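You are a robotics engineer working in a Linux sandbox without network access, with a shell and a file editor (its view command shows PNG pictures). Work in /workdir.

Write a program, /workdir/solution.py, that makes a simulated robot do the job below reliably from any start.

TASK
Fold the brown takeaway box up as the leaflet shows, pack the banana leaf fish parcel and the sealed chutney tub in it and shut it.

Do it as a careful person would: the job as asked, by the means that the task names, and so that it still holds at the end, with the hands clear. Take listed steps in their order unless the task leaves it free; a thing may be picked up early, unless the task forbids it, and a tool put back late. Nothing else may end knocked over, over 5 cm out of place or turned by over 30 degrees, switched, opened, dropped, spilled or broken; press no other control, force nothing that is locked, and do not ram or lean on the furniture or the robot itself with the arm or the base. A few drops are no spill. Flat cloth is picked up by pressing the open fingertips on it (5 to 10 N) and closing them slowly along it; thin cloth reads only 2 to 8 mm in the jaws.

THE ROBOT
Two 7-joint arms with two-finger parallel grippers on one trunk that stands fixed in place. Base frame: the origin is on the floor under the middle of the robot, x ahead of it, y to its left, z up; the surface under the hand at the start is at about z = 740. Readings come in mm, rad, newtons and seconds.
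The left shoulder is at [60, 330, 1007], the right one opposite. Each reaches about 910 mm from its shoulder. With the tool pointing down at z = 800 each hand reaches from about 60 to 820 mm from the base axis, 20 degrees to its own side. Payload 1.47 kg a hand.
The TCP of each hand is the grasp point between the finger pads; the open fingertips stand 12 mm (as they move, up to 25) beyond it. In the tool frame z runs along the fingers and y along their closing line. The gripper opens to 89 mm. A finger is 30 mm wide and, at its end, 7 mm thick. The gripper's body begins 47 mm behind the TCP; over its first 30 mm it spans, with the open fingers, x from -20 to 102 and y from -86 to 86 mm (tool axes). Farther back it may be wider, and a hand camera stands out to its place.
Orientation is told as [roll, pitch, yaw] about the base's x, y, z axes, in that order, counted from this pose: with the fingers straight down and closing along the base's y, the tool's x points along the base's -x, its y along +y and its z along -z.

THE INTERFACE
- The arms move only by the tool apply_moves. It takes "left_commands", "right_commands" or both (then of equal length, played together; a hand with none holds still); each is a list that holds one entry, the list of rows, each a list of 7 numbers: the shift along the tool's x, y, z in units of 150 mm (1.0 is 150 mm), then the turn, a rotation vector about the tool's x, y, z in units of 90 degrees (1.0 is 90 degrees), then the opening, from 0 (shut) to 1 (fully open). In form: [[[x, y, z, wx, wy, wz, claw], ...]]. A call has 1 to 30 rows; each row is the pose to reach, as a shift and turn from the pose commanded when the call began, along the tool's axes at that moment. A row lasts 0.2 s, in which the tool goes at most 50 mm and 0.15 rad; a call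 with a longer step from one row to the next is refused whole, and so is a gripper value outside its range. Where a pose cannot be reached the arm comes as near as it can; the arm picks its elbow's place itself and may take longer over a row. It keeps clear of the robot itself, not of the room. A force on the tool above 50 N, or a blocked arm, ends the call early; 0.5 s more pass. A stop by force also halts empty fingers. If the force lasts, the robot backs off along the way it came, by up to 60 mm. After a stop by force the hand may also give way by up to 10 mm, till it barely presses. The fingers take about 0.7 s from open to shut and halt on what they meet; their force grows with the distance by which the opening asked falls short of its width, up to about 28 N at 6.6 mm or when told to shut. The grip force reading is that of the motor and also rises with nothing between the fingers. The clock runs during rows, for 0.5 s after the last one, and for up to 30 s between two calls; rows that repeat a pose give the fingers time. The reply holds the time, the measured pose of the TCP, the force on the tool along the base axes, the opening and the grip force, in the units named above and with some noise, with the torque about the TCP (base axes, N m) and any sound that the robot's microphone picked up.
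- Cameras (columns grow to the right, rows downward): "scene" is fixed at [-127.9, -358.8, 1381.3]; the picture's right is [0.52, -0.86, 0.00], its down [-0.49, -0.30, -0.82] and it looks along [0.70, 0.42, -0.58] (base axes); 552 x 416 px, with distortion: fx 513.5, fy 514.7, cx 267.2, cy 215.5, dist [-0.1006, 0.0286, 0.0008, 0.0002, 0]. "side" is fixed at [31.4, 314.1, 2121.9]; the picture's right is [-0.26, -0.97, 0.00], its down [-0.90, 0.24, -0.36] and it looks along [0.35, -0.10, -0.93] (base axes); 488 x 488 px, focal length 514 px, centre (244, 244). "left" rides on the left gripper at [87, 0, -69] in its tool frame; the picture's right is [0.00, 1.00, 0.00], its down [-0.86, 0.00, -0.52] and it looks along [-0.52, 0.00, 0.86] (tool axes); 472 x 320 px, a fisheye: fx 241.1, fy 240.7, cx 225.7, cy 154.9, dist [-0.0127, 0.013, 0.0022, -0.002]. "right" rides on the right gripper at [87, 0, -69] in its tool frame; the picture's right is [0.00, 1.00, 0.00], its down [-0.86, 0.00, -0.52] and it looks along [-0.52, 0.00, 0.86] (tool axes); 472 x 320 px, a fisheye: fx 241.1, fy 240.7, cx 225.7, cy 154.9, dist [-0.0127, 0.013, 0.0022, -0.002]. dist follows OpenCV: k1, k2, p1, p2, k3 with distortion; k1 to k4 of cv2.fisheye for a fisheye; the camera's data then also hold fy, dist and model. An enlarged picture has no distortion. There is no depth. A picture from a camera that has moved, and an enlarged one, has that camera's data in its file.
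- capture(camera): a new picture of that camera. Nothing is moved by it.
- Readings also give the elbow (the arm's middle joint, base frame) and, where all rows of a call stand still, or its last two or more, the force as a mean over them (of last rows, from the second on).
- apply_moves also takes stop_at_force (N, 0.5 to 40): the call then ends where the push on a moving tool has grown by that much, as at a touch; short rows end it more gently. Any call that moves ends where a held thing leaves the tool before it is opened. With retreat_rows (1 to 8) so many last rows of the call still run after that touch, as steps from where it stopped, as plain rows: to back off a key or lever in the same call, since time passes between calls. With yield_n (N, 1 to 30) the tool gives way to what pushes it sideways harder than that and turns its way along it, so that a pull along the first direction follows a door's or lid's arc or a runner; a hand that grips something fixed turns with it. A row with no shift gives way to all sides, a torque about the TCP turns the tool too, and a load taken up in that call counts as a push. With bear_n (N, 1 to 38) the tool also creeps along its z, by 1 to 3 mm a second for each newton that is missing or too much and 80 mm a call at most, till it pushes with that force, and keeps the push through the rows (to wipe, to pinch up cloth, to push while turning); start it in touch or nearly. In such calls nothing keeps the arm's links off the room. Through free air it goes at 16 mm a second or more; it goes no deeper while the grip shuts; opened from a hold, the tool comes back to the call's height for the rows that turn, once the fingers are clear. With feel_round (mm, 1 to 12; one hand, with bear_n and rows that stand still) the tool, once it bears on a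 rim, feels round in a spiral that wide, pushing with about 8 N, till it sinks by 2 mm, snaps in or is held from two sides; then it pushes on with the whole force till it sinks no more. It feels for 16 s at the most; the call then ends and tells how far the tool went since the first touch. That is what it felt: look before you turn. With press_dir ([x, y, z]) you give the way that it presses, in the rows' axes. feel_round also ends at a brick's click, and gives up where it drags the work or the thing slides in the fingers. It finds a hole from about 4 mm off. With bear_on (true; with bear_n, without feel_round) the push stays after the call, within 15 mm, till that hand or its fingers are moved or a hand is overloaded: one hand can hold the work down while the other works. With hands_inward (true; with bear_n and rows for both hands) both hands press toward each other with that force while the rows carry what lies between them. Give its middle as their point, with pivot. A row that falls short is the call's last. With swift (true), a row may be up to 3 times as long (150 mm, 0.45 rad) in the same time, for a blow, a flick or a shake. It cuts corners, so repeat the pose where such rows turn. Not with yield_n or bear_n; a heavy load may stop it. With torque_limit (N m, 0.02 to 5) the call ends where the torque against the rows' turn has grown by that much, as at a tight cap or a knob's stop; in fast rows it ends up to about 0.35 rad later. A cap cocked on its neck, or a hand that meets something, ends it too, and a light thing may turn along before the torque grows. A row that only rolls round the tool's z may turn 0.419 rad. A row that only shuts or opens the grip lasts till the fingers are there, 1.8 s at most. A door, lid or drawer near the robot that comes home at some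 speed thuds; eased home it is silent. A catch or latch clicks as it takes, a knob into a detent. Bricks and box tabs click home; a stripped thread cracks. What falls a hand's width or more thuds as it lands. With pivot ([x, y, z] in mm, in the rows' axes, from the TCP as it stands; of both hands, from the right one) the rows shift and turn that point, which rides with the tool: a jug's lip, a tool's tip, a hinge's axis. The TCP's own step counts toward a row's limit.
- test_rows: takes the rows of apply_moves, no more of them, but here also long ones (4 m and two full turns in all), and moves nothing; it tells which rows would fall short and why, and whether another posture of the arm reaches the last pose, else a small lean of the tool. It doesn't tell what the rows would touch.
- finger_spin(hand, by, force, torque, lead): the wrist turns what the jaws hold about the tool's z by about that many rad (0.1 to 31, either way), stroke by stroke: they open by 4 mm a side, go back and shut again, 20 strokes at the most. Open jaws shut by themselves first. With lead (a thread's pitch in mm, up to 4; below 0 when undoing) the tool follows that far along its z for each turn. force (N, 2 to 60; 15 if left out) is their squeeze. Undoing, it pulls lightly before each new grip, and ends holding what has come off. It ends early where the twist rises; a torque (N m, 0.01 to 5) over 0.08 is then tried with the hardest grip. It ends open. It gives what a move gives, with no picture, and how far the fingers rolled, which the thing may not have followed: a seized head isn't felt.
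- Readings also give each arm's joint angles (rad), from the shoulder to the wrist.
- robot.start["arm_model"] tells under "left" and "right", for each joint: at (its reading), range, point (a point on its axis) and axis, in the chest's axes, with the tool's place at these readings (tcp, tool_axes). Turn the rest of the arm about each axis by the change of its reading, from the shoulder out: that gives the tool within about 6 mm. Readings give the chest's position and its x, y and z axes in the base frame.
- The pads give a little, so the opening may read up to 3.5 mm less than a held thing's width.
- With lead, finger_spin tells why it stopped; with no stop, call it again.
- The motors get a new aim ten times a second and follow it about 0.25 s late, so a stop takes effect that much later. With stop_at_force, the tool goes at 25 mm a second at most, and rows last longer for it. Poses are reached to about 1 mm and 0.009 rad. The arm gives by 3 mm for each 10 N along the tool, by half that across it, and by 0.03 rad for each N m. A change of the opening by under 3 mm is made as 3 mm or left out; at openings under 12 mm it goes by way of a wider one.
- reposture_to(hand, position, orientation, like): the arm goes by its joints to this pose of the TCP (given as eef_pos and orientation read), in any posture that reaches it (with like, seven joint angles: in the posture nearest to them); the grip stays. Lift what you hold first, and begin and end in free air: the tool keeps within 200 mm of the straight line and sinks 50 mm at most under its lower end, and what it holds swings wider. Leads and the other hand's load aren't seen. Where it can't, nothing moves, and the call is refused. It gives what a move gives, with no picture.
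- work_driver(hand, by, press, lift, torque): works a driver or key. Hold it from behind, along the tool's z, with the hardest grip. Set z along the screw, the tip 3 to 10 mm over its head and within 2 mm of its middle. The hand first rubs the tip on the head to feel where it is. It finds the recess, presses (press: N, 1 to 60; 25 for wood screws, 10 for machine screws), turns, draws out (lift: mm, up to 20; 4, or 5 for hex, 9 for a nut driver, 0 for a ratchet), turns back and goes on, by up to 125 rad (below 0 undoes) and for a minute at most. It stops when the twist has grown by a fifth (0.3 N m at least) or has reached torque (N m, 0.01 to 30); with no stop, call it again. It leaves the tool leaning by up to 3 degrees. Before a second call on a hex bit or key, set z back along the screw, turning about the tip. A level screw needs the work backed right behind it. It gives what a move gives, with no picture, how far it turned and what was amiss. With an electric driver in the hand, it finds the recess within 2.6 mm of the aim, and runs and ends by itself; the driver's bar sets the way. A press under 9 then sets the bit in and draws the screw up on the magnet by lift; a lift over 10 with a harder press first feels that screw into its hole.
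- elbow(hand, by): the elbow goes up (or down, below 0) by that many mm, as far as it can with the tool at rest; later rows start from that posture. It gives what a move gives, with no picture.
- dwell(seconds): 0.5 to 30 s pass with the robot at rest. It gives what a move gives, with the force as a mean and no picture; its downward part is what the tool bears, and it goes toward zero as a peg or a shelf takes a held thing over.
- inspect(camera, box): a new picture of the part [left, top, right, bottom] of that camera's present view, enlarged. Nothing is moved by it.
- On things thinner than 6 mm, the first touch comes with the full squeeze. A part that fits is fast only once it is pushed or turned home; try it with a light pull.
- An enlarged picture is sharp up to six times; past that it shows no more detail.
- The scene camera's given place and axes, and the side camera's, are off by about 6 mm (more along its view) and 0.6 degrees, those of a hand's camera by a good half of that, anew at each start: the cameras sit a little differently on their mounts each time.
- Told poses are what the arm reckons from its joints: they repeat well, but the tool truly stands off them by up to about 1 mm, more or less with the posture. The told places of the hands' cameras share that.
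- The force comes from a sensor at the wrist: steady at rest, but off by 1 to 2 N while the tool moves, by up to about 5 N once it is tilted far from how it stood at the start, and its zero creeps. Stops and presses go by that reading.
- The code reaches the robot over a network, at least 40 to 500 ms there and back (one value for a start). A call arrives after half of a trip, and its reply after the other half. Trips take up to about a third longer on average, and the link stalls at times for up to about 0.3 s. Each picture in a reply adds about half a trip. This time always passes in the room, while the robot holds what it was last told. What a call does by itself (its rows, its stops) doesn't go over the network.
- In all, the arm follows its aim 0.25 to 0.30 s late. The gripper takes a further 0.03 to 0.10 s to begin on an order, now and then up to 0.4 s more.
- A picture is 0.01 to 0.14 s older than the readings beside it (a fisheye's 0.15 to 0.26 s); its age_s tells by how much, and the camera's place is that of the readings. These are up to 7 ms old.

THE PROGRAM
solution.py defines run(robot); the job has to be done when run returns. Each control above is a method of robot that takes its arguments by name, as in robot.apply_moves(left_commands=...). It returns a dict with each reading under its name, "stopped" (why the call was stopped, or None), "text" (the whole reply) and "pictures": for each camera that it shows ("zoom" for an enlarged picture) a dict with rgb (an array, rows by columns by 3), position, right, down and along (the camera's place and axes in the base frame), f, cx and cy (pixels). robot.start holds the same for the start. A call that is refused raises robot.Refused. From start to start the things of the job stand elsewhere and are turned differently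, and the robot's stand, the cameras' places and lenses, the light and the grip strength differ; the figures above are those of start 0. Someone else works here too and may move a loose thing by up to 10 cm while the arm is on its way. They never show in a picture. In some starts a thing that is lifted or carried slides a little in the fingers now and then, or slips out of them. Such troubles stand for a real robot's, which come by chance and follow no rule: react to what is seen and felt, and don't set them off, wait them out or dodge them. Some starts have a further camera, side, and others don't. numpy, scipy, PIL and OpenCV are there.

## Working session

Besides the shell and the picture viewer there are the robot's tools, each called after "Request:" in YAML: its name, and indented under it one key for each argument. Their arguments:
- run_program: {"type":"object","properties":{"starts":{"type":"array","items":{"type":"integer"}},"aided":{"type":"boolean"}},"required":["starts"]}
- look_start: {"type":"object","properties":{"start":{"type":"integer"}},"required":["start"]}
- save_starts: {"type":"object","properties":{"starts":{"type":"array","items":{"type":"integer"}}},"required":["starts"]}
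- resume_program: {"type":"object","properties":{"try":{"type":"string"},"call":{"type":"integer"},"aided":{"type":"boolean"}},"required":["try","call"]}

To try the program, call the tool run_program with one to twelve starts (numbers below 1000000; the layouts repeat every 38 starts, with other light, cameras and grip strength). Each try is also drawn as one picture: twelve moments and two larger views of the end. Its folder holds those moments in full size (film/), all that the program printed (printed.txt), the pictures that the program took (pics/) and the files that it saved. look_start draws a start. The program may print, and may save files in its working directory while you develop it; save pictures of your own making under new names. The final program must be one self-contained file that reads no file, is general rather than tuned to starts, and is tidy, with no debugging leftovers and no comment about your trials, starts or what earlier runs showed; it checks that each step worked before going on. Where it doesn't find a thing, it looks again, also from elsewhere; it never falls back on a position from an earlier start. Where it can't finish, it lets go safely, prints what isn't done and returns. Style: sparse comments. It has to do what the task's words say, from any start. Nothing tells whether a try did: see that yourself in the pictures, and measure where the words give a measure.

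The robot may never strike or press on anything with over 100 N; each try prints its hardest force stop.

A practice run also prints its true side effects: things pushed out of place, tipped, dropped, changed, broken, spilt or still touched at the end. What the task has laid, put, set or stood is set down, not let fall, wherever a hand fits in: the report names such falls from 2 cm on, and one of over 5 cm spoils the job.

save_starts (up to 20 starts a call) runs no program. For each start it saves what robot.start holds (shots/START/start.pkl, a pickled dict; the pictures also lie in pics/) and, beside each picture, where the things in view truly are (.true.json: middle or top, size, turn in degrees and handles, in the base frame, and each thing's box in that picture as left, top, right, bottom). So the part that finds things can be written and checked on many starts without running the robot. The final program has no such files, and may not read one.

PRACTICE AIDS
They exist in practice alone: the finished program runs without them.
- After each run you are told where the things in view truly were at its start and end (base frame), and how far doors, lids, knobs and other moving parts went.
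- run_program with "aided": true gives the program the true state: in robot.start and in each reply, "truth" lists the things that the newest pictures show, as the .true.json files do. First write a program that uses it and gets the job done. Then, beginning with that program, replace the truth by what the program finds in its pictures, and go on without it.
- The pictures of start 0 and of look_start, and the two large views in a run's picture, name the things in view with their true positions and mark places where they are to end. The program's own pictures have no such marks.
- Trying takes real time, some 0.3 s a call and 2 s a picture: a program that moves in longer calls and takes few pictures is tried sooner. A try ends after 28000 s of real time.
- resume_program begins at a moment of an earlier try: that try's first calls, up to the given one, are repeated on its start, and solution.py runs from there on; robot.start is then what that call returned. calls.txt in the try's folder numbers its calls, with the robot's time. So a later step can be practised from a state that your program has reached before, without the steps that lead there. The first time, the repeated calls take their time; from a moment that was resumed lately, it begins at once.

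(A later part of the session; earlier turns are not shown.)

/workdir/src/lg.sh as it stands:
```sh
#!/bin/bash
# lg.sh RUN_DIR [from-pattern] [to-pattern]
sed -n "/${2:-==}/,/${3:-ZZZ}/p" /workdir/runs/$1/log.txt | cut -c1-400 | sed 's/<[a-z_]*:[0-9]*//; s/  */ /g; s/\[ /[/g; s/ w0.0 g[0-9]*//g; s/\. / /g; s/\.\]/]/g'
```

```bash
cd /workdir; src/lg.sh 055_start9 '== front' 'FAILED' | sed 's/ L\[[^R]*R/ R/' | tail -28; src/lg.sh 055_start15 '== flap' | grep -v "hold:" | head -120
```

```text
 347 roll_front:924 R[14.9 -215.2 4.2] F[0.3 0.1 -0.4] 
 352 roll_front:926 R[13.9 -135.8 75.9] F[0.6 -3.2 1.5] 
 355 roll_front:931 R[14.6 -74.2 86 ] F[0.3 -3.2 0.3] 
 357 roll_front:931 R[14.6 -58.5 67.4] F[0.5 -2.3 2.4] 
 358 roll_front:931 R[13.7 -42.3 48.8] F[0 -1.3 5.1] 
 360 roll_front:931 R[14.1 -36.9 31.8] F[-0.3 1.4 5.5] 
 362 roll_front:931 R[14.9 -46 19.6] F[-0 3.4 3.3] 
 369 wait R[15.1 -46.8 19.3] F[-0.1 2.7 2.9]
 372 roll_front:935 R[14.8 -94.4 125.4] F[0.2 0.2 -0.7] 
 373 clamp_front:951 R[39.3 -199.7 130.7] F[0.1 0.3 -0.6] 
 383 clamp_front:952 R[19.7 -92.4 115.3] F[0.3 1 -0.8] w85.5 g0 el -25(-0.3,1.7) -223(-1.4,1.9)
 384 clamp_front:953 R[19.5 -92.1 45.1] F[0.3 0.9 -1 ] w85.5 g0 
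 387 clamp_front:954 R[19.6 -67.2 52.1] F[0.7 -0.9 -1.3] w48.9 g1 
 390 squeeze:947 R[19.7 -65.8 33.1] F[0.4 0.3 1.3] w45.9 g0 
 !! ['stopped in row 5 (right hand): the held thing left the tool; the commanded pose is now the measured one']
 392 squeeze:947 R[19.6 -69.8 16.9] F[-0.2 0.6 0.4] w35.1 g2 
 393 squeeze:948 R[19.3 -69.5 15.8] F[0.7 -0.7 3 ] w35.7 g2 
 394 squeeze:947 R[19.2 -73.3 11.5] F[0 -0.1 3.9] w26.7 g3 
 397 squeeze:947 R[19.2 -73.4 11 ] F[1.1 -2.7 5.4] w23.1 g20 
 399 squeeze:947 R[19.1 -75.4 11.4] F[-0.7 -0.5 3.4] w19.2 g17 
 402 squeeze:947 R[19.4 -77.5 11.3] F[-0.5 -0.7 3.6] w14.1 g18 
 404 squeeze:947 R[20.5 -79.6 11.5] F[-2.6 5 0.6] w14.4 g18 
 406 squeeze:947 R[20.5 -79.7 11.5] F[-1.6 3.7 1.6] w14.4 g19 
 408 squeeze:947 R[20.7 -80 11.3] F[0.3 -0.4 3.8] w14.1 g17 
 410 squeeze:947 R[20.4 -80.1 10.9] F[0.7 -1 4.2] w13.5 g16 
 412 squeeze:947 R[20.4 -80.2 10.9] F[1.7 -0.6 4.3] w13.2 g16 
 415 clamp_front:962 R[20.5 -82.1 89.8] F[0.2 0.6 -0.5] w87.6 g0 
 FAILED the inner wall is not down
== flap t=439
 carry [350 80 -86] ('left', 0, -83, -90) edge 298 outline 21 hand 72
 443 arrange:807 L[-0.6 -82.9 74.5] F[-0 0.2 -0.2] w39.5 g0 R[492.2 -273 299.3] F[-0.1 -0.3 0.8] el -23(-0.3,2.0) 232(-0.6,1.9)
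 445 pinch:786 L[0 -82.6 19.5] F[-0 0.2 -0.4] w39.5 g0 
 447 pinch:787 L[-0.5 -82.8 19.2] F[-0 0.3 -0.4] w9.5 g25 
 452 arrange:809 L[-3.4 -291.6 18.4] F[-0.8 -0 0.4] w9.5 g25 
 455 unpinch:791 L[-0.3 -83 79.5] F[0 0.2 -0.5] w34.6 g0 
 458 look:745 el -18(-0.3,2.4) 232(-0.6,1.9)
 fit #12 [351.3 79.1 -86.1] sup 47 moved [1.3 -0.9 -0.1] err [1.3 -0.9 -0.1] FW=89 IW=94 LBE=85 LFE=89 LS=89 RBE=86 RFE=89 RS=89 WT=84 
 464 fold_panel:860 L[-15.4 362.8 69.5] F[-0.2 0.1 -0.4] R[25.5 175 70.1] F[-0.5 -0.2 0.7] el -21(-0.2,0.3) -68(-0.6,2.0)
 !! ['right hand out of reach, approached as far as the arm can: row 1'] [0.435, 0.93, -0.218, 1.051, 0.188, 1.182, 0.298] [1.068, 0.67, -0.469, 1.56, 0.344, 0.993, 1.997]
 465 elbow right el -20(-0.2,0.3) -56(-0.5,2.0) [0.2 -0.6 0.5]
 473 touch_down:763 L[-14.7 362.7 0.3] F[0.8 0 2.2] R[25.4 175.2 2.4] F[-0.2 -5.6 34.9] 
 476 bend:846 L[-15.7 355.3 0.9] F[-0.2 19.3 4.9] R[25.4 175.1 2.4] F[0 -5.8 35.3] 
 481 bend:851 L[-17.4 310.7 43.2] F[-4.1 3.2 11.4] R[25 173.9 2.4] F[0.4 -7.2 35.8] 
 486 wait L[-17.3 310.6 43.2] F[-4.1 2.8 11.5] R[25 174 2.4] F[0.5 -7.2 35.6]
 487 bend:854 L[-17.7 349.2 19.4] F[-1.5 4.6 3.5] R[25 174 2.4] F[0.6 -7.5 35.8] 
 490 bend:855 L[-15.1 346.8 75.2] F[0.1 0.7 -0.2] R[25 174 2.4] F[0.6 -7.7 36.3] 
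 497 look:745 el -19(-0.3,2.4) 221(-0.5,1.9)
 fit #13 [356.5 77.8 -85.5] sup 37 moved [5.2 -1.3 0.6] err [8.5 -0.2 -0.1] FW=89 IW=94 LBE=85 LFE=89 LS=89 RBE=86 RFE=89 RS=88 WT=84 
== left wing t=497
 503 fold_panel:860 L[-158.8 231.8 69.5] F[0 0.4 -0.2] R[55.8 232 70.1] F[-0.1 0.1 0.6] el -51(-0.5,1.6) -65(-0.6,1.9)
 !! ['left hand out of reach, approached as far as the arm can: row 1'] [0.354, 0.344, -0.22, 2.012, 0.105, 0.792, 1.721] [0.988, 0.826, -0.565, 1.339, 0.463, 1.103, 1.854]
 504 elbow left el -19(-0.2,1.7) -65(-0.6,1.9) [-0.3 0.3 -0.3]
 !! ['right hand out of reach, approached as far as the arm can: row 1'] [0.356, 0.346, -0.222, 2.012, 0.106, 0.792, 1.719] [0.93, 0.801, -0.473, 1.344, 0.384, 1.084, 1.892]
 505 elbow right el -19(-0.2,1.7) -54(-0.5,1.9) [0.2 -0.6 0.5]
 513 touch_down:763 L[-158.1 231.6 0.3] F[-0.5 -0.4 2.7] R[54.8 232.5 2.4] F[6.1 -1.2 36.5] 
 516 bend:846 L[-151.7 230.8 0.3] F[-19.8 -2.5 5.1] R[54.8 232.5 2.4] F[6.2 -1.2 36.5] 
 524 bend:851 L[-78.4 230.1 16.1] F[-2.9 -0.4 2.1] R[54.9 232.6 2.4] F[6.2 -1.2 36.7] 
 532 wait L[-78.2 230.2 16 ] F[-2.8 0 1.7] R[54.8 232.6 2.4] F[5.9 -1.1 36.4]
 534 bend:854 L[-117.7 232.2 37.1] F[0.2 0.4 -0.4] R[54.8 232.6 2.4] F[6.1 -1.1 36.7] 
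 536 bend:855 L[-118 232.1 96.6] F[0 0.4 -0.5] R[54.8 232.6 2.4] F[5.9 -1.2 36.6] 
 543 look:745 el -7(0.0,2.5) 207(-0.5,1.8)
 fit #14 [355.8 78.1 -85.6] sup 38 moved [-0.7 0.3 -0.1] err [7.8 0.1 -0.2] FW=89 IW=94 LBE=85 LLW=94 LS=89 RBE=86 RFE=89 RS=88 WT=84 
== right wing t=543
 549 fold_panel:860 L[-54.3 232 70 ] F[0 0.5 -0.5] R[158.3 232.2 70.4] F[-0.4 -0.2 0.7] el -12(-0.1,1.9) -68(-0.6,1.7)
 !! ['right hand out of reach, approached as far as the arm can: row 1'] [0.44, 0.433, -0.122, 1.871, 0.068, 0.841, 1.929] [0.815, 0.628, -0.44, 1.62, 0.311, 0.963, 1.763]
 550 elbow right el -12(-0.1,1.9) -52(-0.4,1.8) [0.3 -0.3 0.5]
 557 touch_down:763 L[-54.5 232.5 2.3] F[-5.8 0.3 34.1] R[157.9 232.3 0.1] F[-0.2 0.2 2.9] 
 560 bend:846 L[-54.5 232.5 2.3] F[-6.2 0.4 34.1] R[151 230.6 0.4] F[18.6 -1.7 5.7] 
 568 bend:851 L[-54.7 232.4 2.2] F[-5.9 0.3 34.1] R[77.1 230.4 15.8] F[2.2 -0.2 3.2] 
 577 wait L[-54.6 232.4 2.2] F[-6 0.3 34.1] R[77.1 230.4 15.7] F[2.4 0.2 2.7]
 579 bend:854 L[-54.6 232.5 2.2] F[-5.8 0.3 34.2] R[116.6 232.2 37.1] F[0 0 0.5] 
 581 bend:855 L[-54.5 232.5 2.3] F[-5.7 0.7 33.7] R[117.8 232 96.9] F[-0.1 0.1 0 ] 
 588 look:745 el -7(0.0,2.5) 187(-0.5,1.7)
 fit #15 [355.5 77.7 -85.6] sup 36 moved [-0.3 -0.4 -0 ] err [8.5 0.7 -0.2] FW=89 IW=94 LBE=85 LLW=94 LS=89 RBE=86 RFE=89 RLW=94 RS=88 WT=84 
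== back wall t=588
 599 back_wall:1002 L[-94.2 235.1 73.8] F[-0.3 0.1 -0.4] w36.1 g0 R[55.8 -82.8 75.3] F[-0.2 0 0.5] w39.9 g0 el 27(0.1,-2.9) 1(0.3,2.5)
 601 pinch:786 R[55.8 -82.7 19.8] F[-0.1 0.1 0.5] w39.9 g0 
 603 pinch:787 R[55.8 -82.7 19.1] F[0 0.1 0.5] w9.5 g25 
 604 back_wall:1004 L[-94.3 194.9 16.9] F[-0.3 0.2 -0.1] w36.1 g0 
 606 back_wall:1005 L[-94.4 194.8 16.3] F[-0.6 0.6 -0.5] w2.7 g22 
 612 back_wall:1007 L[-95.7 76.6 111.7] F[-2.5 4.1 -0.9] w3.0 g21 
 621 wait L[-95.9 76.6 111.4] F[-2.4 4.3 -0.8] w3.0 g22 R[56.8 -85.1 19 ] F[2.3 -4.2 1.7] w9.5 g24
 625 back_wall:1010 L[-94.2 157.6 84.9] F[-1.1 1.7 0.1] w3.0 g22 
 628 back_wall:1011 L[-93.4 119.8 219.6] F[-0.2 0.3 -0.7] w36.1 g0 
 630 unpinch:791 R[55.7 -82.6 79.9] F[0.1 -0.2 0.4] w34.6 g0 
 641 look:745 el 12(0.5,2.5) 184(-0.5,1.7)
 fit #16 [364 78.5 -85.7] sup 33 moved [8.5 0.9 -0.1] err [8 0.5 -0.3] BW=39 IW=94 L=-2 LBE=86 LF=41 LLW=89 LS=89 RBE=86 RFE=89 RLW=94 RS=89 WT=84 
== parcel t=641
 carry [400 60 -82] ('left', 0, -83, -90) edge 298 outline 127 hand 73
 645 arrange:807 L[0.5 -82.9 74.1] F[-0.2 0.3 -0.5] w39.9 g0 R[492.1 -120.5 298.9] F[0.1 -0 0.4] el -42(0.6,2.3) 184(-0.5,1.7)
 !! ['left hand out of reach, approached as far as the arm can: row 1'] [0.283, -0.253, 0.602, 2.677, 0.223, 0.684, 2.342] [0.464, -1.011, -0.482, 2.407, -0.403, 1.677, 1.717]
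 646 elbow left el -42(0.6,2.3) 184(-0.5,1.7) [0.3 -0.7 -0.8]
 647 pinch:786 L[0.2 -82.5 19.2] F[-0.1 0.5 -0.5] w39.9 g0 
 649 pinch:787 L[0.1 -82.5 18.4] F[-0.2 0.5 -0.5] w9.5 g24 
 655 arrange:809 L[27.2 -48 18.4] F[0 0 -0.5] w9.5 g25 
 658 unpinch:791 L[0.6 -83.3 79.3] F[0.1 0.2 -0.8] w34.6 g0 
 661 look:745 el 27(0.5,2.6) 184(-0.5,1.7)
 fit #17 [408.6 60.4 -82.1] sup 34 moved [8.6 0.4 -0.1] err [8.6 1.4 -0.2] BW=37 IW=94 L=-1 LBE=85 LF=41 LLW=89 LS=89 RBE=86 RFE=89 RLW=94 RS=89 WT=84 
 672 pick:1079 L[-353.4 -81.3 299.1] F[-0.2 0.3 -0.5] R[256 -57.2 299 ] F[-0.1 0.1 0.5] w88.9 g0 el 35(-0.1,1.4) 265(-0.8,-1.8)
 682 pick:1079 L[-353.3 -81.2 299.1] F[-0.1 0.3 -0.5] R[440.4 11.6 298.7] F[-0.1 0 0.3] w88.9 g0 el 35(-0.1,1.4) 127(-1.1,1.8)
 686 pick:1079 L[-353.4 -81.3 299.1] F[-0.2 0.3 -0.5] R[305.5 154.4 268.9] F[0.1 0.3 0.4] w88.9 g0 el 35(-0.1,1.4) 134(-1.7,0.6)
 find parcel #20 3 [516.5 -235 12 ] err (array([1.5, -5 ]), 1) [515.0, -230.0, 758.0]
 691 pick:1084 R[307.4 66.4 81.9] F[0.1 -0 0.5] w80.9 g0 el 35(-0.1,1.4) 110(-2.0,2.0)
 find parcel #21 1 [519.6 -228.5 11.6] err (array([4.6, 1.5]), 1) [515.0, -230.0, 758.0]
 693 pick:1089 R[301.6 70.9 51.8] F[-0.1 0.3 0.5] w80.6 g0 el 35(-0.1,1.4) 121(-2.1,2.0)
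 697 pick:1090 R[301.5 70.3 15.7] F[0.1 0.1 0.7] w80.6 g0 
 699 pick:1091 R[301.9 70.7 8.8] F[0.5 1.2 2 ] w48.6 g9 
 702 pick:1093 R[301.7 70.8 76.3] F[0.1 0.1 -0.8] w48.6 g8 
 709 pack:1118 R[-35.9 5.5 77.3] F[0.3 0.2 -0.6] w48.6 g9 
 712 set_down:1102 R[-35.2 5.1 30 ] F[0.2 0.2 -0.8] w48.6 g9 
 717 set_down:1102 R[-35.5 5.2 7.8] F[0.1 0.4 0.6] w48.6 g9 
 720 set_down:1105 R[-35.2 5 90.9] F[0.1 0.2 0.4] w66.5 g0 
 725 look:745 el 31(0.6,2.6) 280(-0.6,2.2)
 fit #22 [408.5 60.4 -82.1] sup 38 moved [-0.1 0 0 ] err [8.5 1.4 -0.2] BW=37 IW=94 L=-1 LBE=85 LF=41 LLW=89 LS=89 RBE=86 RFE=89 RLW=94 RS=89 WT=84 
 find parcel #22 1 [410.1 95.5 98.1] err (array([0.1, -0.5]), 0) [410.0, 96.0, 757.0]
== tub t=725
 736 pick:1079 L[-354 -80.9 300 ] F[0.2 0.4 -0.4] R[255 -56.8 298.8] F[0 0.1 0.5] w88.9 g0 el 25(-0.1,1.3) 227(-0.6,-1.6)
 745 pick:1079 L[-353.9 -80.9 300 ] F[0.1 0.4 -0.7] R[439.5 12.4 298.3] F[0 0 0.3] w88.9 g0 el 25(-0.1,1.3) 238(-1.0,2.3)
 750 pick:1079 L[-354 -80.9 300 ] F[-0.2 0.2 -0.5] R[304.2 154.4 268.2] F[0.1 -0 0.2] w88.9 g0 el 25(-0.1,1.3) 183(-1.2,0.9)
 find tub #25 3 [535 -324 0] err (array([1., 0]), -11) [534.0, -324.0, 760.0]
 755 pick:1084 R[397.4 73 80.4] F[0.1 0.1 0.2] w79.4 g0 el 25(-0.1,1.3) 258(-1.5,2.3)
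 find tub #26 1 None err None [534.0, -324.0, 760.0]
 HELPED
 757 pick:1089 R[397.8 72.7 51.1] F[0.1 -0 0.4] w79.4 g0 el 25(-0.1,1.3) 259(-1.5,2.3)
 760 pick:1090 R[397.9 72.9 22.2] F[0.2 0.2 0.2] w79.4 g0 
 764 pick:1091 R[397.8 73.2 15.6] F[0.1 0.1 2.8] w50.5 g19 
 766 pick:1093 R[397.9 72.3 83 ] F[0.2 0.1 -0.3] w50.5 g19 
 772 pack:1118 R[44.1 4.5 83.8] F[0 0 -0.2] w50.5 g19 
 775 set_down:1102 R[44.9 5 29.1] F[0.1 -0 -0.2] w50.5 g19 
 779 set_down:1102 R[45.1 4.9 14.8] F[0 0.2 0.4] w50.5 g19 
 782 set_down:1105 R[44.3 4.5 97.9] F[0.2 0.1 0.4] w66.5 g0 
 787 look:745 el 37(0.6,2.6) 273(-0.5,2.5)
 fit #27 [408.5 60.9 -82 ] sup 34 moved [0 0.5 0.1] err [8.5 1.9 -0 ] BW=37 IW=94 L=-1 LBE=85 LF=41 LLW=89 LS=89 RBE=86 RFE=89 RLW=94 RS=89 WT=84 
 find tub #27 1 [420.5 14.9 0 ] err (array([0.5, -1.1]), -12) [420.0, 16.0, 759.0]
== lid t=787
 792 lid:1029 L[-0.2 305.1 200.3] F[-0 0.5 -0.4] R[-0.4 -110.1 90.3] F[0.2 -0 0.2] el 20(0.7,0.6) -4(-1.2,2.8)
 794 lid:1030 R[-6.1 -95.1 42.4] F[5.9 -10.5 35 ] 
 800 lid:1031 L[-0.4 14.1 160 ] F[-0.3 1.8 -0.3] 
 802 lid:1033 R[-0.2 -135 58 ] F[0.2 -0 0.2] 
 806 lid:1034 L[-0.3 57.2 71.2] F[-0.8 0.3 2.6] 
 809 lid:1036 R[-1.7 -85.1 57.4] F[2.6 -13.1 4 ] 
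 811 lid:1038 L[0 63 74.5] F[-3.6 8.7 13.8] 
 812 lid:1038 L[0.1 63.2 74.2] F[-5.3 8.4 21.8] 
 FAILED the lid is caught
 815 back_off:1135 L[0.2 53.3 131.7] F[0.1 0.5 -0.6] 
 818 back_off:1135 R[-0 -80.8 127.6] F[0 0.2 0.3] 
 822 look:745 el 60(0.9,2.7) 282(-0.6,2.4)
 !! ['left hand out of reach, approached as far as the arm can: row 1'] [0.108, 0.424, 0.719, 1.588, -0.428, 1.464, 2.616] [1.339, -1.518, -0.583, 2.314, -0.74, 2.187, 2.389]
```

```bash
cd /workdir; ls; ls src runs | head -100; wc -l src/*.py; cat src/mk.sh src/lg.sh
```

```text
dev
geo.py
mont.py
pics
runs
shots
solution.py
src
start0
runs:
003_start5
004_start14
005_start14
006_start14
007_start14
008_start28
009_start26
010_start26
010_start28
011_start28
012_start28
013_start28
014_start28
015_start28
016_start28
017_start28
018_start28
019_start28
020_start28
021_start28
022_start28
023_start28
024_start28
025_start26
025_start28
026_start28
028_start104
028_start28
028_start66
029_start28
030_start28
031_start28
032_start28
033_start28
034_start28
035_start28
036_start28
037_start28
038_start28
039_start28
040_start28
041_start28
042_start28
043_start28
044_start28
045_start28
046_start28
047_start28
048_start28
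049_start28
050_start28
051_start28
052_start0
052_start13
052_start15
053_start0
053_start15
053_start28
053_start4
054_start0
055_start0
055_start15
055_start22
055_start9

src:
build.sh
core.py
lg.sh
local.pkl
main.py
maps.pkl
mk.sh
plan.py
room.py
steps.py
tv.py
vision.py
x_log.py
x_survey.py
  251 src/core.py
  123 src/main.py
  112 src/plan.py
   41 src/room.py
  393 src/steps.py
   22 src/tv.py
  252 src/vision.py
  101 src/x_log.py
   14 src/x_survey.py
 1309 total
#!/bin/bash
cd /workdir/src; ./build.sh core.py vision.py room.py plan.py steps.py main.py "$@"; cd /tmp; python3 -c "exec(open('/workdir/solution.py').read())"
#!/bin/bash
# lg.sh RUN_DIR [from-pattern] [to-pattern]
sed -n "/${2:-==}/,/${3:-ZZZ}/p" /workdir/runs/$1/log.txt | cut -c1-400 | sed 's/<[a-z_]*:[0-9]*//; s/  */ /g; s/\[ /[/g; s/ w0.0 g[0-9]*//g; s/\. / /g; s/\.\]/]/g'
```

```bash
cd /workdir; cat src/core.py src/plan.py
```

```text
"""Folds the takeaway box, packs the parcel and the tub, and shuts it.

Box frame: origin under the middle of the base, X to the right, Y toward the lid.
Lengths are in mm, angles in degrees. A hand's heading is 0 with its camera toward -Y.
"""
from itertools import product

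import cv2
import numpy as np
from scipy import ndimage
from scipy.optimize import least_squares
from scipy.spatial.transform import Rotation

norm, interp = np.linalg.norm, np.interp

TABLE = 740.0
DOWN = np.diag([-1.0, 1.0, -1.0])
SIDE = {'left': 1, 'right': -1}
OTHER = {'left': 'right', 'right': 'left'}
JAWS = 88.8
JOINT_GIVE = np.array([0.61, 1.07, 1.46, 1.09, 3.57, 2.0, 0.0]) * 1e-6
TOOL_GIVE = np.diag([0.25, 0.25, 0.296])


class Failed(Exception):
    pass


def vec(*v):
    return np.array(v, float)


def sin(a):
    return np.sin(np.radians(a))


def cos(a):
    return np.cos(np.radians(a))


def bearing(v):
    return np.degrees(np.arctan2(v[..., 1], v[..., 0]))


def wrap(a):
    return (a + 180) % 360 - 180


def rot(v):
    return Rotation.from_rotvec(v).as_matrix()


def rot_x(a):
    return rot([np.radians(a), 0, 0])


def rot_z(a):
    return rot([0, 0, np.radians(a)])


def rotvec(R):
    return Rotation.from_matrix(R).as_rotvec()


def shoulder(hand):
    return vec(60, 330 * SIDE[hand])


def tip_length(width):
    """How far the fingertips stand beyond the TCP at this opening."""
    return np.sqrt(55 ** 2 - (35.465 - (JAWS - width) / 2) ** 2) - 30.04


def wrist_angle(hand, xy, yaw):
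    """Roll of a downward tool from where its camera faces the shoulder; it can't pass 0."""
    return (yaw - bearing(xy - shoulder(hand))) % 360


class Frame:
    """A pose on the table."""

    def __init__(self, x, y, yaw):
        self.pose = vec(x, y, yaw)
        self.origin, self.yaw, self.R = vec(x, y, TABLE), yaw, rot_z(yaw)

    def world(self, points):
        return self.origin + np.asarray(points, float) @ self.R.T

    def local(self, points):
        return (points - self.origin) @ self.R

    def tip(self, x, y, z, heading, width=0, tilt=0):
        """The waypoint that puts the middle of the fingertips at this point."""
        R = self.R @ rot_x(tilt) @ rot_z(90 + heading) @ DOWN
        return self.world((x, y, z)) - R[:, 2] * tip_length(width), R, width


class Arm:
    def __init__(self, model, chest):
        self.q0 = np.array(model['at'])
        self.points = np.array(model['point']) + chest
        self.axes = np.array(model['axis']) / norm(model['axis'], axis=1)[:, None]
        self.p = np.array(model['tcp']) + chest
        self.R = Rotation.from_matrix(np.array(model['tool_axes']).T).as_matrix()

    def forward(self, q):
        R, t, points, axes = np.eye(3), np.zeros(3), [], []
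        for point, axis, angle in zip(self.points, self.axes, q - self.q0):
            points.append(R @ point + t)
            axes.append(R @ axis)
            Q = rot(axes[-1] * angle)
            R, t = Q @ R, Q @ (t - points[-1]) + points[-1]
        p = R @ self.p + t
        return p, R @ self.R, np.hstack([np.cross(axes, p - points), axes]).T

    def inverse(self, p, R, q):
        """Joint angles with the upper arm untwisted, so that the elbow stands straight up."""
        free = [0, 1, 3, 4, 5, 6]
        for _ in range(80):
            p1, R1, J = self.forward(q)
            error = np.r_[(p - p1) / 300, rotvec(R @ R1.T)]
            J = J[:, free] / vec(300, 300, 300, 1, 1, 1)[:, None]
            step = np.linalg.solve(J.T @ J + 1e-3 * np.eye(6), J.T @ error)
            q[free] += step / max(1, np.abs(step).max() / 0.3)
        q[6] = np.radians(wrap(np.degrees(q[6])))
        return q


class Rig:
    """Plays waypoints (position, rotation, opening) and keeps the latest readings."""

    def __init__(self, robot):
        self.robot, self.last, self.aim, self.clicks = robot, robot.start, {}, 0
        chest = np.array(robot.start['chest position'])
        self.arms = {h: Arm(robot.start['arm_model'][h], chest) for h in SIDE}
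        for hand in SIDE:
            self.aim[hand] = (*self.pose(hand), min(JAWS, self.width(hand)))

    def note(self, reply):
        self.last = reply
        self.clicks += reply['text'].count('click')

    def pose(self, hand):
        R = Rotation.from_euler('xyz', self.last[hand + '_orientation']).as_matrix()
        return np.array(self.last[hand + '_eef_pos']), R @ DOWN

    def force(self, hand):
        return np.array(self.last[hand + '_ft_force'])

    def width(self, hand):
        return self.last[hand + '_width']

    def fingertip(self, hand):
        p, R = self.pose(hand)
        return p + R[:, 2] * tip_length(self.width(hand))

    def give(self, hand):
        """Deflection of the fingertip per newton on it."""
        _, R, J = self.arms[hand].forward(np.array(self.last[hand + '_joint angles']))
        J = J[:3] + np.cross(J[3:].T, R[:, 2] * tip_length(0)).T
        return (J * JOINT_GIVE) @ J.T + R @ TOOL_GIVE @ R.T

    def sync(self, hand):
        p, R = self.pose(hand)
        if norm(self.force(hand)) > 4:
            p = p - self.give(hand) @ self.force(hand)
        self.aim[hand] = (p, R, self.aim[hand][2])

    def wait(self, seconds):
        self.note(self.robot.dwell(seconds=seconds))

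    def rows(self, paths, step, turn):
        """Cuts paths of equal length into rows, so that the hands reach waypoints together."""
        rows, now = [], [self.aim[hand] for hand in paths]
        for goal in zip(*paths.values()):
            legs = [(p, q - p, R, rotvec(R.T @ Q), width)
                    for (p, R, _), (q, Q, width) in zip(now, goal)]
            n = int(max(max(norm(d) / step, norm(w) / turn) for _, d, _, w, _ in legs) - 1e-9) + 1
            rows += [[(p + d * k, R @ rot(w * k), width) for p, d, R, w, width in legs]
                     for k in np.arange(1, n + 1) / n]
            now = goal
        return rows

    def play(self, paths, step=40, turn=0.14, **options):
        """Moves the hands together; returns why the robot stopped, if it did."""
        rows = self.rows(paths, step, turn)
        for i in range(0, len(rows), 30):
            commands = {}
            for hand, part in zip(paths, zip(*rows[i:i + 30])):
                p, R, _ = self.aim[hand]
                commands[hand + '_commands'] = [[
                    np.r_[R.T @ (q - p) / 150, rotvec(R.T @ Q) / (np.pi / 2), w / JAWS].tolist()
                    for q, Q, w in part]]
                self.aim[hand] = part[-1]
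            self.note(self.robot.apply_moves(**commands, **options))
            short = 'out of reach' in self.last['text']
            for hand in SIDE:
                astray = norm(self.aim[hand][0] - self.pose(hand)[0]) > 2.5
                if self.last['stopped'] or (short and hand in paths) or (
                        astray and norm(self.force(hand)) < 2):
                    self.sync(hand)
            if short:
                raise Failed('an arm could not follow its path')
            if self.last['stopped']:
                return self.last['stopped']
        return None

    def move(self, hand, waypoints, **options):
        if self.play({hand: waypoints}, **options):
            raise Failed(f'the {hand} hand was stopped: ' + self.last['stopped'])

    def raised(self, hand, by, width=None):
        p, R, now = self.aim[hand]
        return p + vec(0, 0, by), R, now if width is None else width

    def route(self, hand, goal, clear=0):
        """Waypoints up, across and down to the goal, rolling the way the wrist allows."""
        p, R, width = self.aim[hand]
        q, Q, end_width = goal
        a, b = (wrist_angle(hand, s[:2], bearing((S @ DOWN)[:, 0])) for s, S in ((p, R), (q, Q)))
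        path = []
        for k in np.linspace(0, 1, 5):
            x, y, z = p + (q - p) * k
            out = vec(x, y) - shoulder(hand)
            wrist = norm(out - 250 * {0: R, 1: Q}.get(k, DOWN)[:2, 2])
            ceiling = TABLE + interp(wrist, [500, 610, 660, 700], [450, 320, 220, 120])
            z = max(z, min(ceiling, max(p[2], q[2], TABLE + clear + tip_length(0))))
            upright = rot_z(a + (b - a) * k + bearing(out)) @ DOWN
            path.append((vec(x, y, z), {0: R, 1: Q}.get(k, upright), end_width if k else width))
        return path + [goal, goal]

    def travel(self, clear=0, **goals):
        if self.play({hand: self.route(hand, goal, clear) for hand, goal in goals.items()}, 48):
            raise Failed('a hand met something on its way')

    def lift_elbow(self, hand):
        """Stands the elbow up over the line to the hand, which leaves most room between the arms."""
        x, y = self.aim[hand][0][:2] - shoulder(hand)
        if abs((self.last[hand + '_elbow'][:2] - shoulder(hand)) @ (-y, x)) > 40 * np.hypot(x, y):
            self.note(self.robot.elbow(hand=hand, by=200))

    def posture(self, hand, goal):
        p, R, _ = goal
        swing = -SIDE[hand] * np.radians(bearing(p[:2] - shoulder(hand)))
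        like = self.arms[hand].inverse(p, R, vec(swing, 0.2, 0, 2, 0, 0.8, 0))
        self.note(self.robot.reposture_to(
            hand=hand, position=p.tolist(), like=like.tolist(),
            orientation=Rotation.from_matrix(R @ DOWN).as_euler('xyz').tolist()))
        self.sync(hand)


REACH = 705
OUTWARD = {'left': -90, 'right': 90}

# What a stage needs: the base's setback from the table's edge, the spots where a hand works
# (hand, X, Y, heading, on the table), and left and right spots with the gap between the arms.
STAGES = {
    'ears': (60, [(hand, -SIDE[hand] * x, y, OUTWARD[hand], touch) for hand in SIDE
                  for x, y, touch in ((171, 0, True), (142, 95, False), (125, 135, False),
                                      (142, -95, False), (125, -135, False))],
             [((-62, 0), (60, -55), 78), ((-60, -55), (62, 0), 78)]),
    'front': (90, [('right', 15, -216, 0, True), ('left', -35, 100, -90, False)],
              [((-35, 50), (15, -70), 73)]),
    'lid': (20, [('left', -158, 232, -90, True), ('right', 158, 232, 90, True),
                 ('left', -15, 364, 180, True), ('left', -94, 195, 0, False),
                 ('right', 55, -83, 90, False)],
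            [((-15, 300), (25, 175), 68)]),
    'pack': (80, [('left', 0, 305, 180, False), ('right', 0, -135, 90, False),
                  ('right', 125, 200, 90, True)],
             [((0, 58), (0, -81), 73)]),
}


def spread(poses, points):
    """Box points in the base frame, for each of many poses."""
    x, y = np.array(points, float).T
    c, s = cos(poses[..., 2:]), sin(poses[..., 2:])
    return np.stack([poses[..., :1] + c * x - s * y, poses[..., 1:2] + s * x + c * y], -1)


def hand_slack(room, poses, hand, x, y, heading, touch=False):
    """How many mm are to spare around an upright hand at this box point."""
    stalk = vec(sin(heading), -cos(heading))
    tip, camera = np.moveaxis(spread(poses, [(x, y), (x, y) + 95 * stalk]), -2, 0)
    out = norm(tip - shoulder(hand), axis=-1)
    wrist = wrist_angle(hand, tip, poses[..., 2] + 90 + heading)
    slack = [room.grid.read(room.tall, tip) - 60, room.grid.read(room.tall, camera) - 30,
             REACH - out, out - 200, tip[..., 0] - 195, 3 * (170 - np.abs(wrist - 180))]
    if touch:
        slack += [room.grid.read(room.any, tip) - 20, tip[..., 0] - room.edge - 12]
    return np.min(slack, axis=0)


def arm_gap(poses, left, right):
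    """The gap between the arms seen from above, below zero where they cross."""
    tips = np.moveaxis(spread(poses, [left, right]), -2, 0)
    gaps = []
    for hand, own, other in zip(SIDE, tips, tips[::-1]):
        arm, other = own - shoulder(hand), other - shoulder(hand)
        k = np.clip((arm * other).sum(axis=-1) / (arm * arm).sum(axis=-1), 0, 1)
        crossed = (k < 1) & (SIDE[hand] * wrap(bearing(other) - bearing(arm)) > 0)
        gaps.append(norm(other - k[..., None] * arm, axis=-1) * np.where(crossed, -1, 1))
    return np.minimum(*gaps)


def outline_slack(room, poses, footprint):
    points = np.vstack([np.linspace(a, b, int(norm(b - a) / 25) + 1, endpoint=False)
                        for a, b in zip(footprint, np.roll(footprint, -1, axis=0))])
    return room.grid.read(room.any, spread(poses, points)).min(axis=-1)


def first_fold(room, frame):
    """How to fold a side where the blank lies: sign, lifter, its Y, the holder's Y and heading."""
    def merit(choice):
        sign, hand, y, off, turn = choice
        pose, hold = frame.pose[None], (-62 * sign, y + off)
        slack = [hand_slack(room, pose, OTHER[hand], *hold, turn - 90 * sign, True)]
        for x in (171, 125, 78):
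            slack += [hand_slack(room, pose, hand, sign * x, y, 90 * sign, x > 150),
                      arm_gap(pose, *((sign * x, y), hold)[::SIDE[hand]]) - 100]
        return min(np.min(slack), 30) - 0.1 * abs(y) - 0.3 * abs(off) - 0.1 * abs(turn)

    sign, hand, y, off, turn = max(product((1, -1), SIDE, (0, -30, 30, -60, 60), (0, -40, 40),
                                           (0, -45, 45)), key=merit)
    return sign, hand, y, y + off, turn - 90 * sign


def better_pose(room, frame, footprint, stage):
    """Where the box should go for this stage, or None if it will do where it is."""
    poses = np.stack(np.meshgrid(np.arange(260, 640, 10.), np.arange(-120, 260, 10.),
                                 np.arange(-114, -65, 4.)), -1).reshape(-1, 3)
    poses = np.vstack([frame.pose, poses])
    setback, spots, pairs = STAGES[stage]
    slack = np.min([outline_slack(room, poses, footprint), poses[:, 0] - room.edge - setback,
                    outline_slack(room, (poses + frame.pose) / 2, footprint) + 35]
                   + [hand_slack(room, poses, *spot) for spot in spots]
                   + [arm_gap(poses, left, right) - gap for left, right, gap in pairs], axis=0)
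    merit = (np.minimum(slack, 18) - 0.5 * np.abs(wrap(poses[:, 2] + 90))
             - 0.02 * norm(poses[:, :2] - frame.pose[:2], axis=1) - 0.02 * np.abs(poses[:, 1] - 80))
    return None if merit[0] > merit.max() - 8 else poses[merit.argmax()]


def best_path(room, frame, footprint, goal, grips):
    """The grip and the poses by which to slide the box to the goal, around other things."""
    k = np.linspace(0, 1, 25)[:, None]
    line = frame.pose + k * vec(*(goal - frame.pose)[:2], wrap(goal[2] - frame.yaw))
    waves = sin(180 * k * (1, 2, 3)) / (1, 2, 3)
    rng, bend = np.random.default_rng(0), np.zeros((3, 3))
    for scale in (1, 1, 0.7, 0.5, 0.3, 0.2, 0.1):
        bends = bend + rng.normal(size=(150, 3, 3)) * (60, 60, 20) * scale
        bends[0] = bend
        paths = line + waves @ bends
        length = norm(np.diff(paths, axis=1) * (1, 1, 3), axis=2).sum(axis=1)
        box = np.minimum(outline_slack(room, paths, footprint), paths[..., 0] - room.edge - 10)
        hands = np.array([hand_slack(room, paths, *grip) for grip in grips])
        cost = (length + (np.maximum(15 - box, 0) ** 2).sum(axis=1)
                + (np.maximum(20 - hands, 0) ** 2).sum(axis=2)
                + vec(*(40 * SIDE[grip[0]] * np.sign(grip[1]) for grip in grips))[:, None])
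        grip, best = np.unravel_index(cost.argmin(), cost.shape)
        bend = bends[best]
    return grips[grip], paths[best]
```

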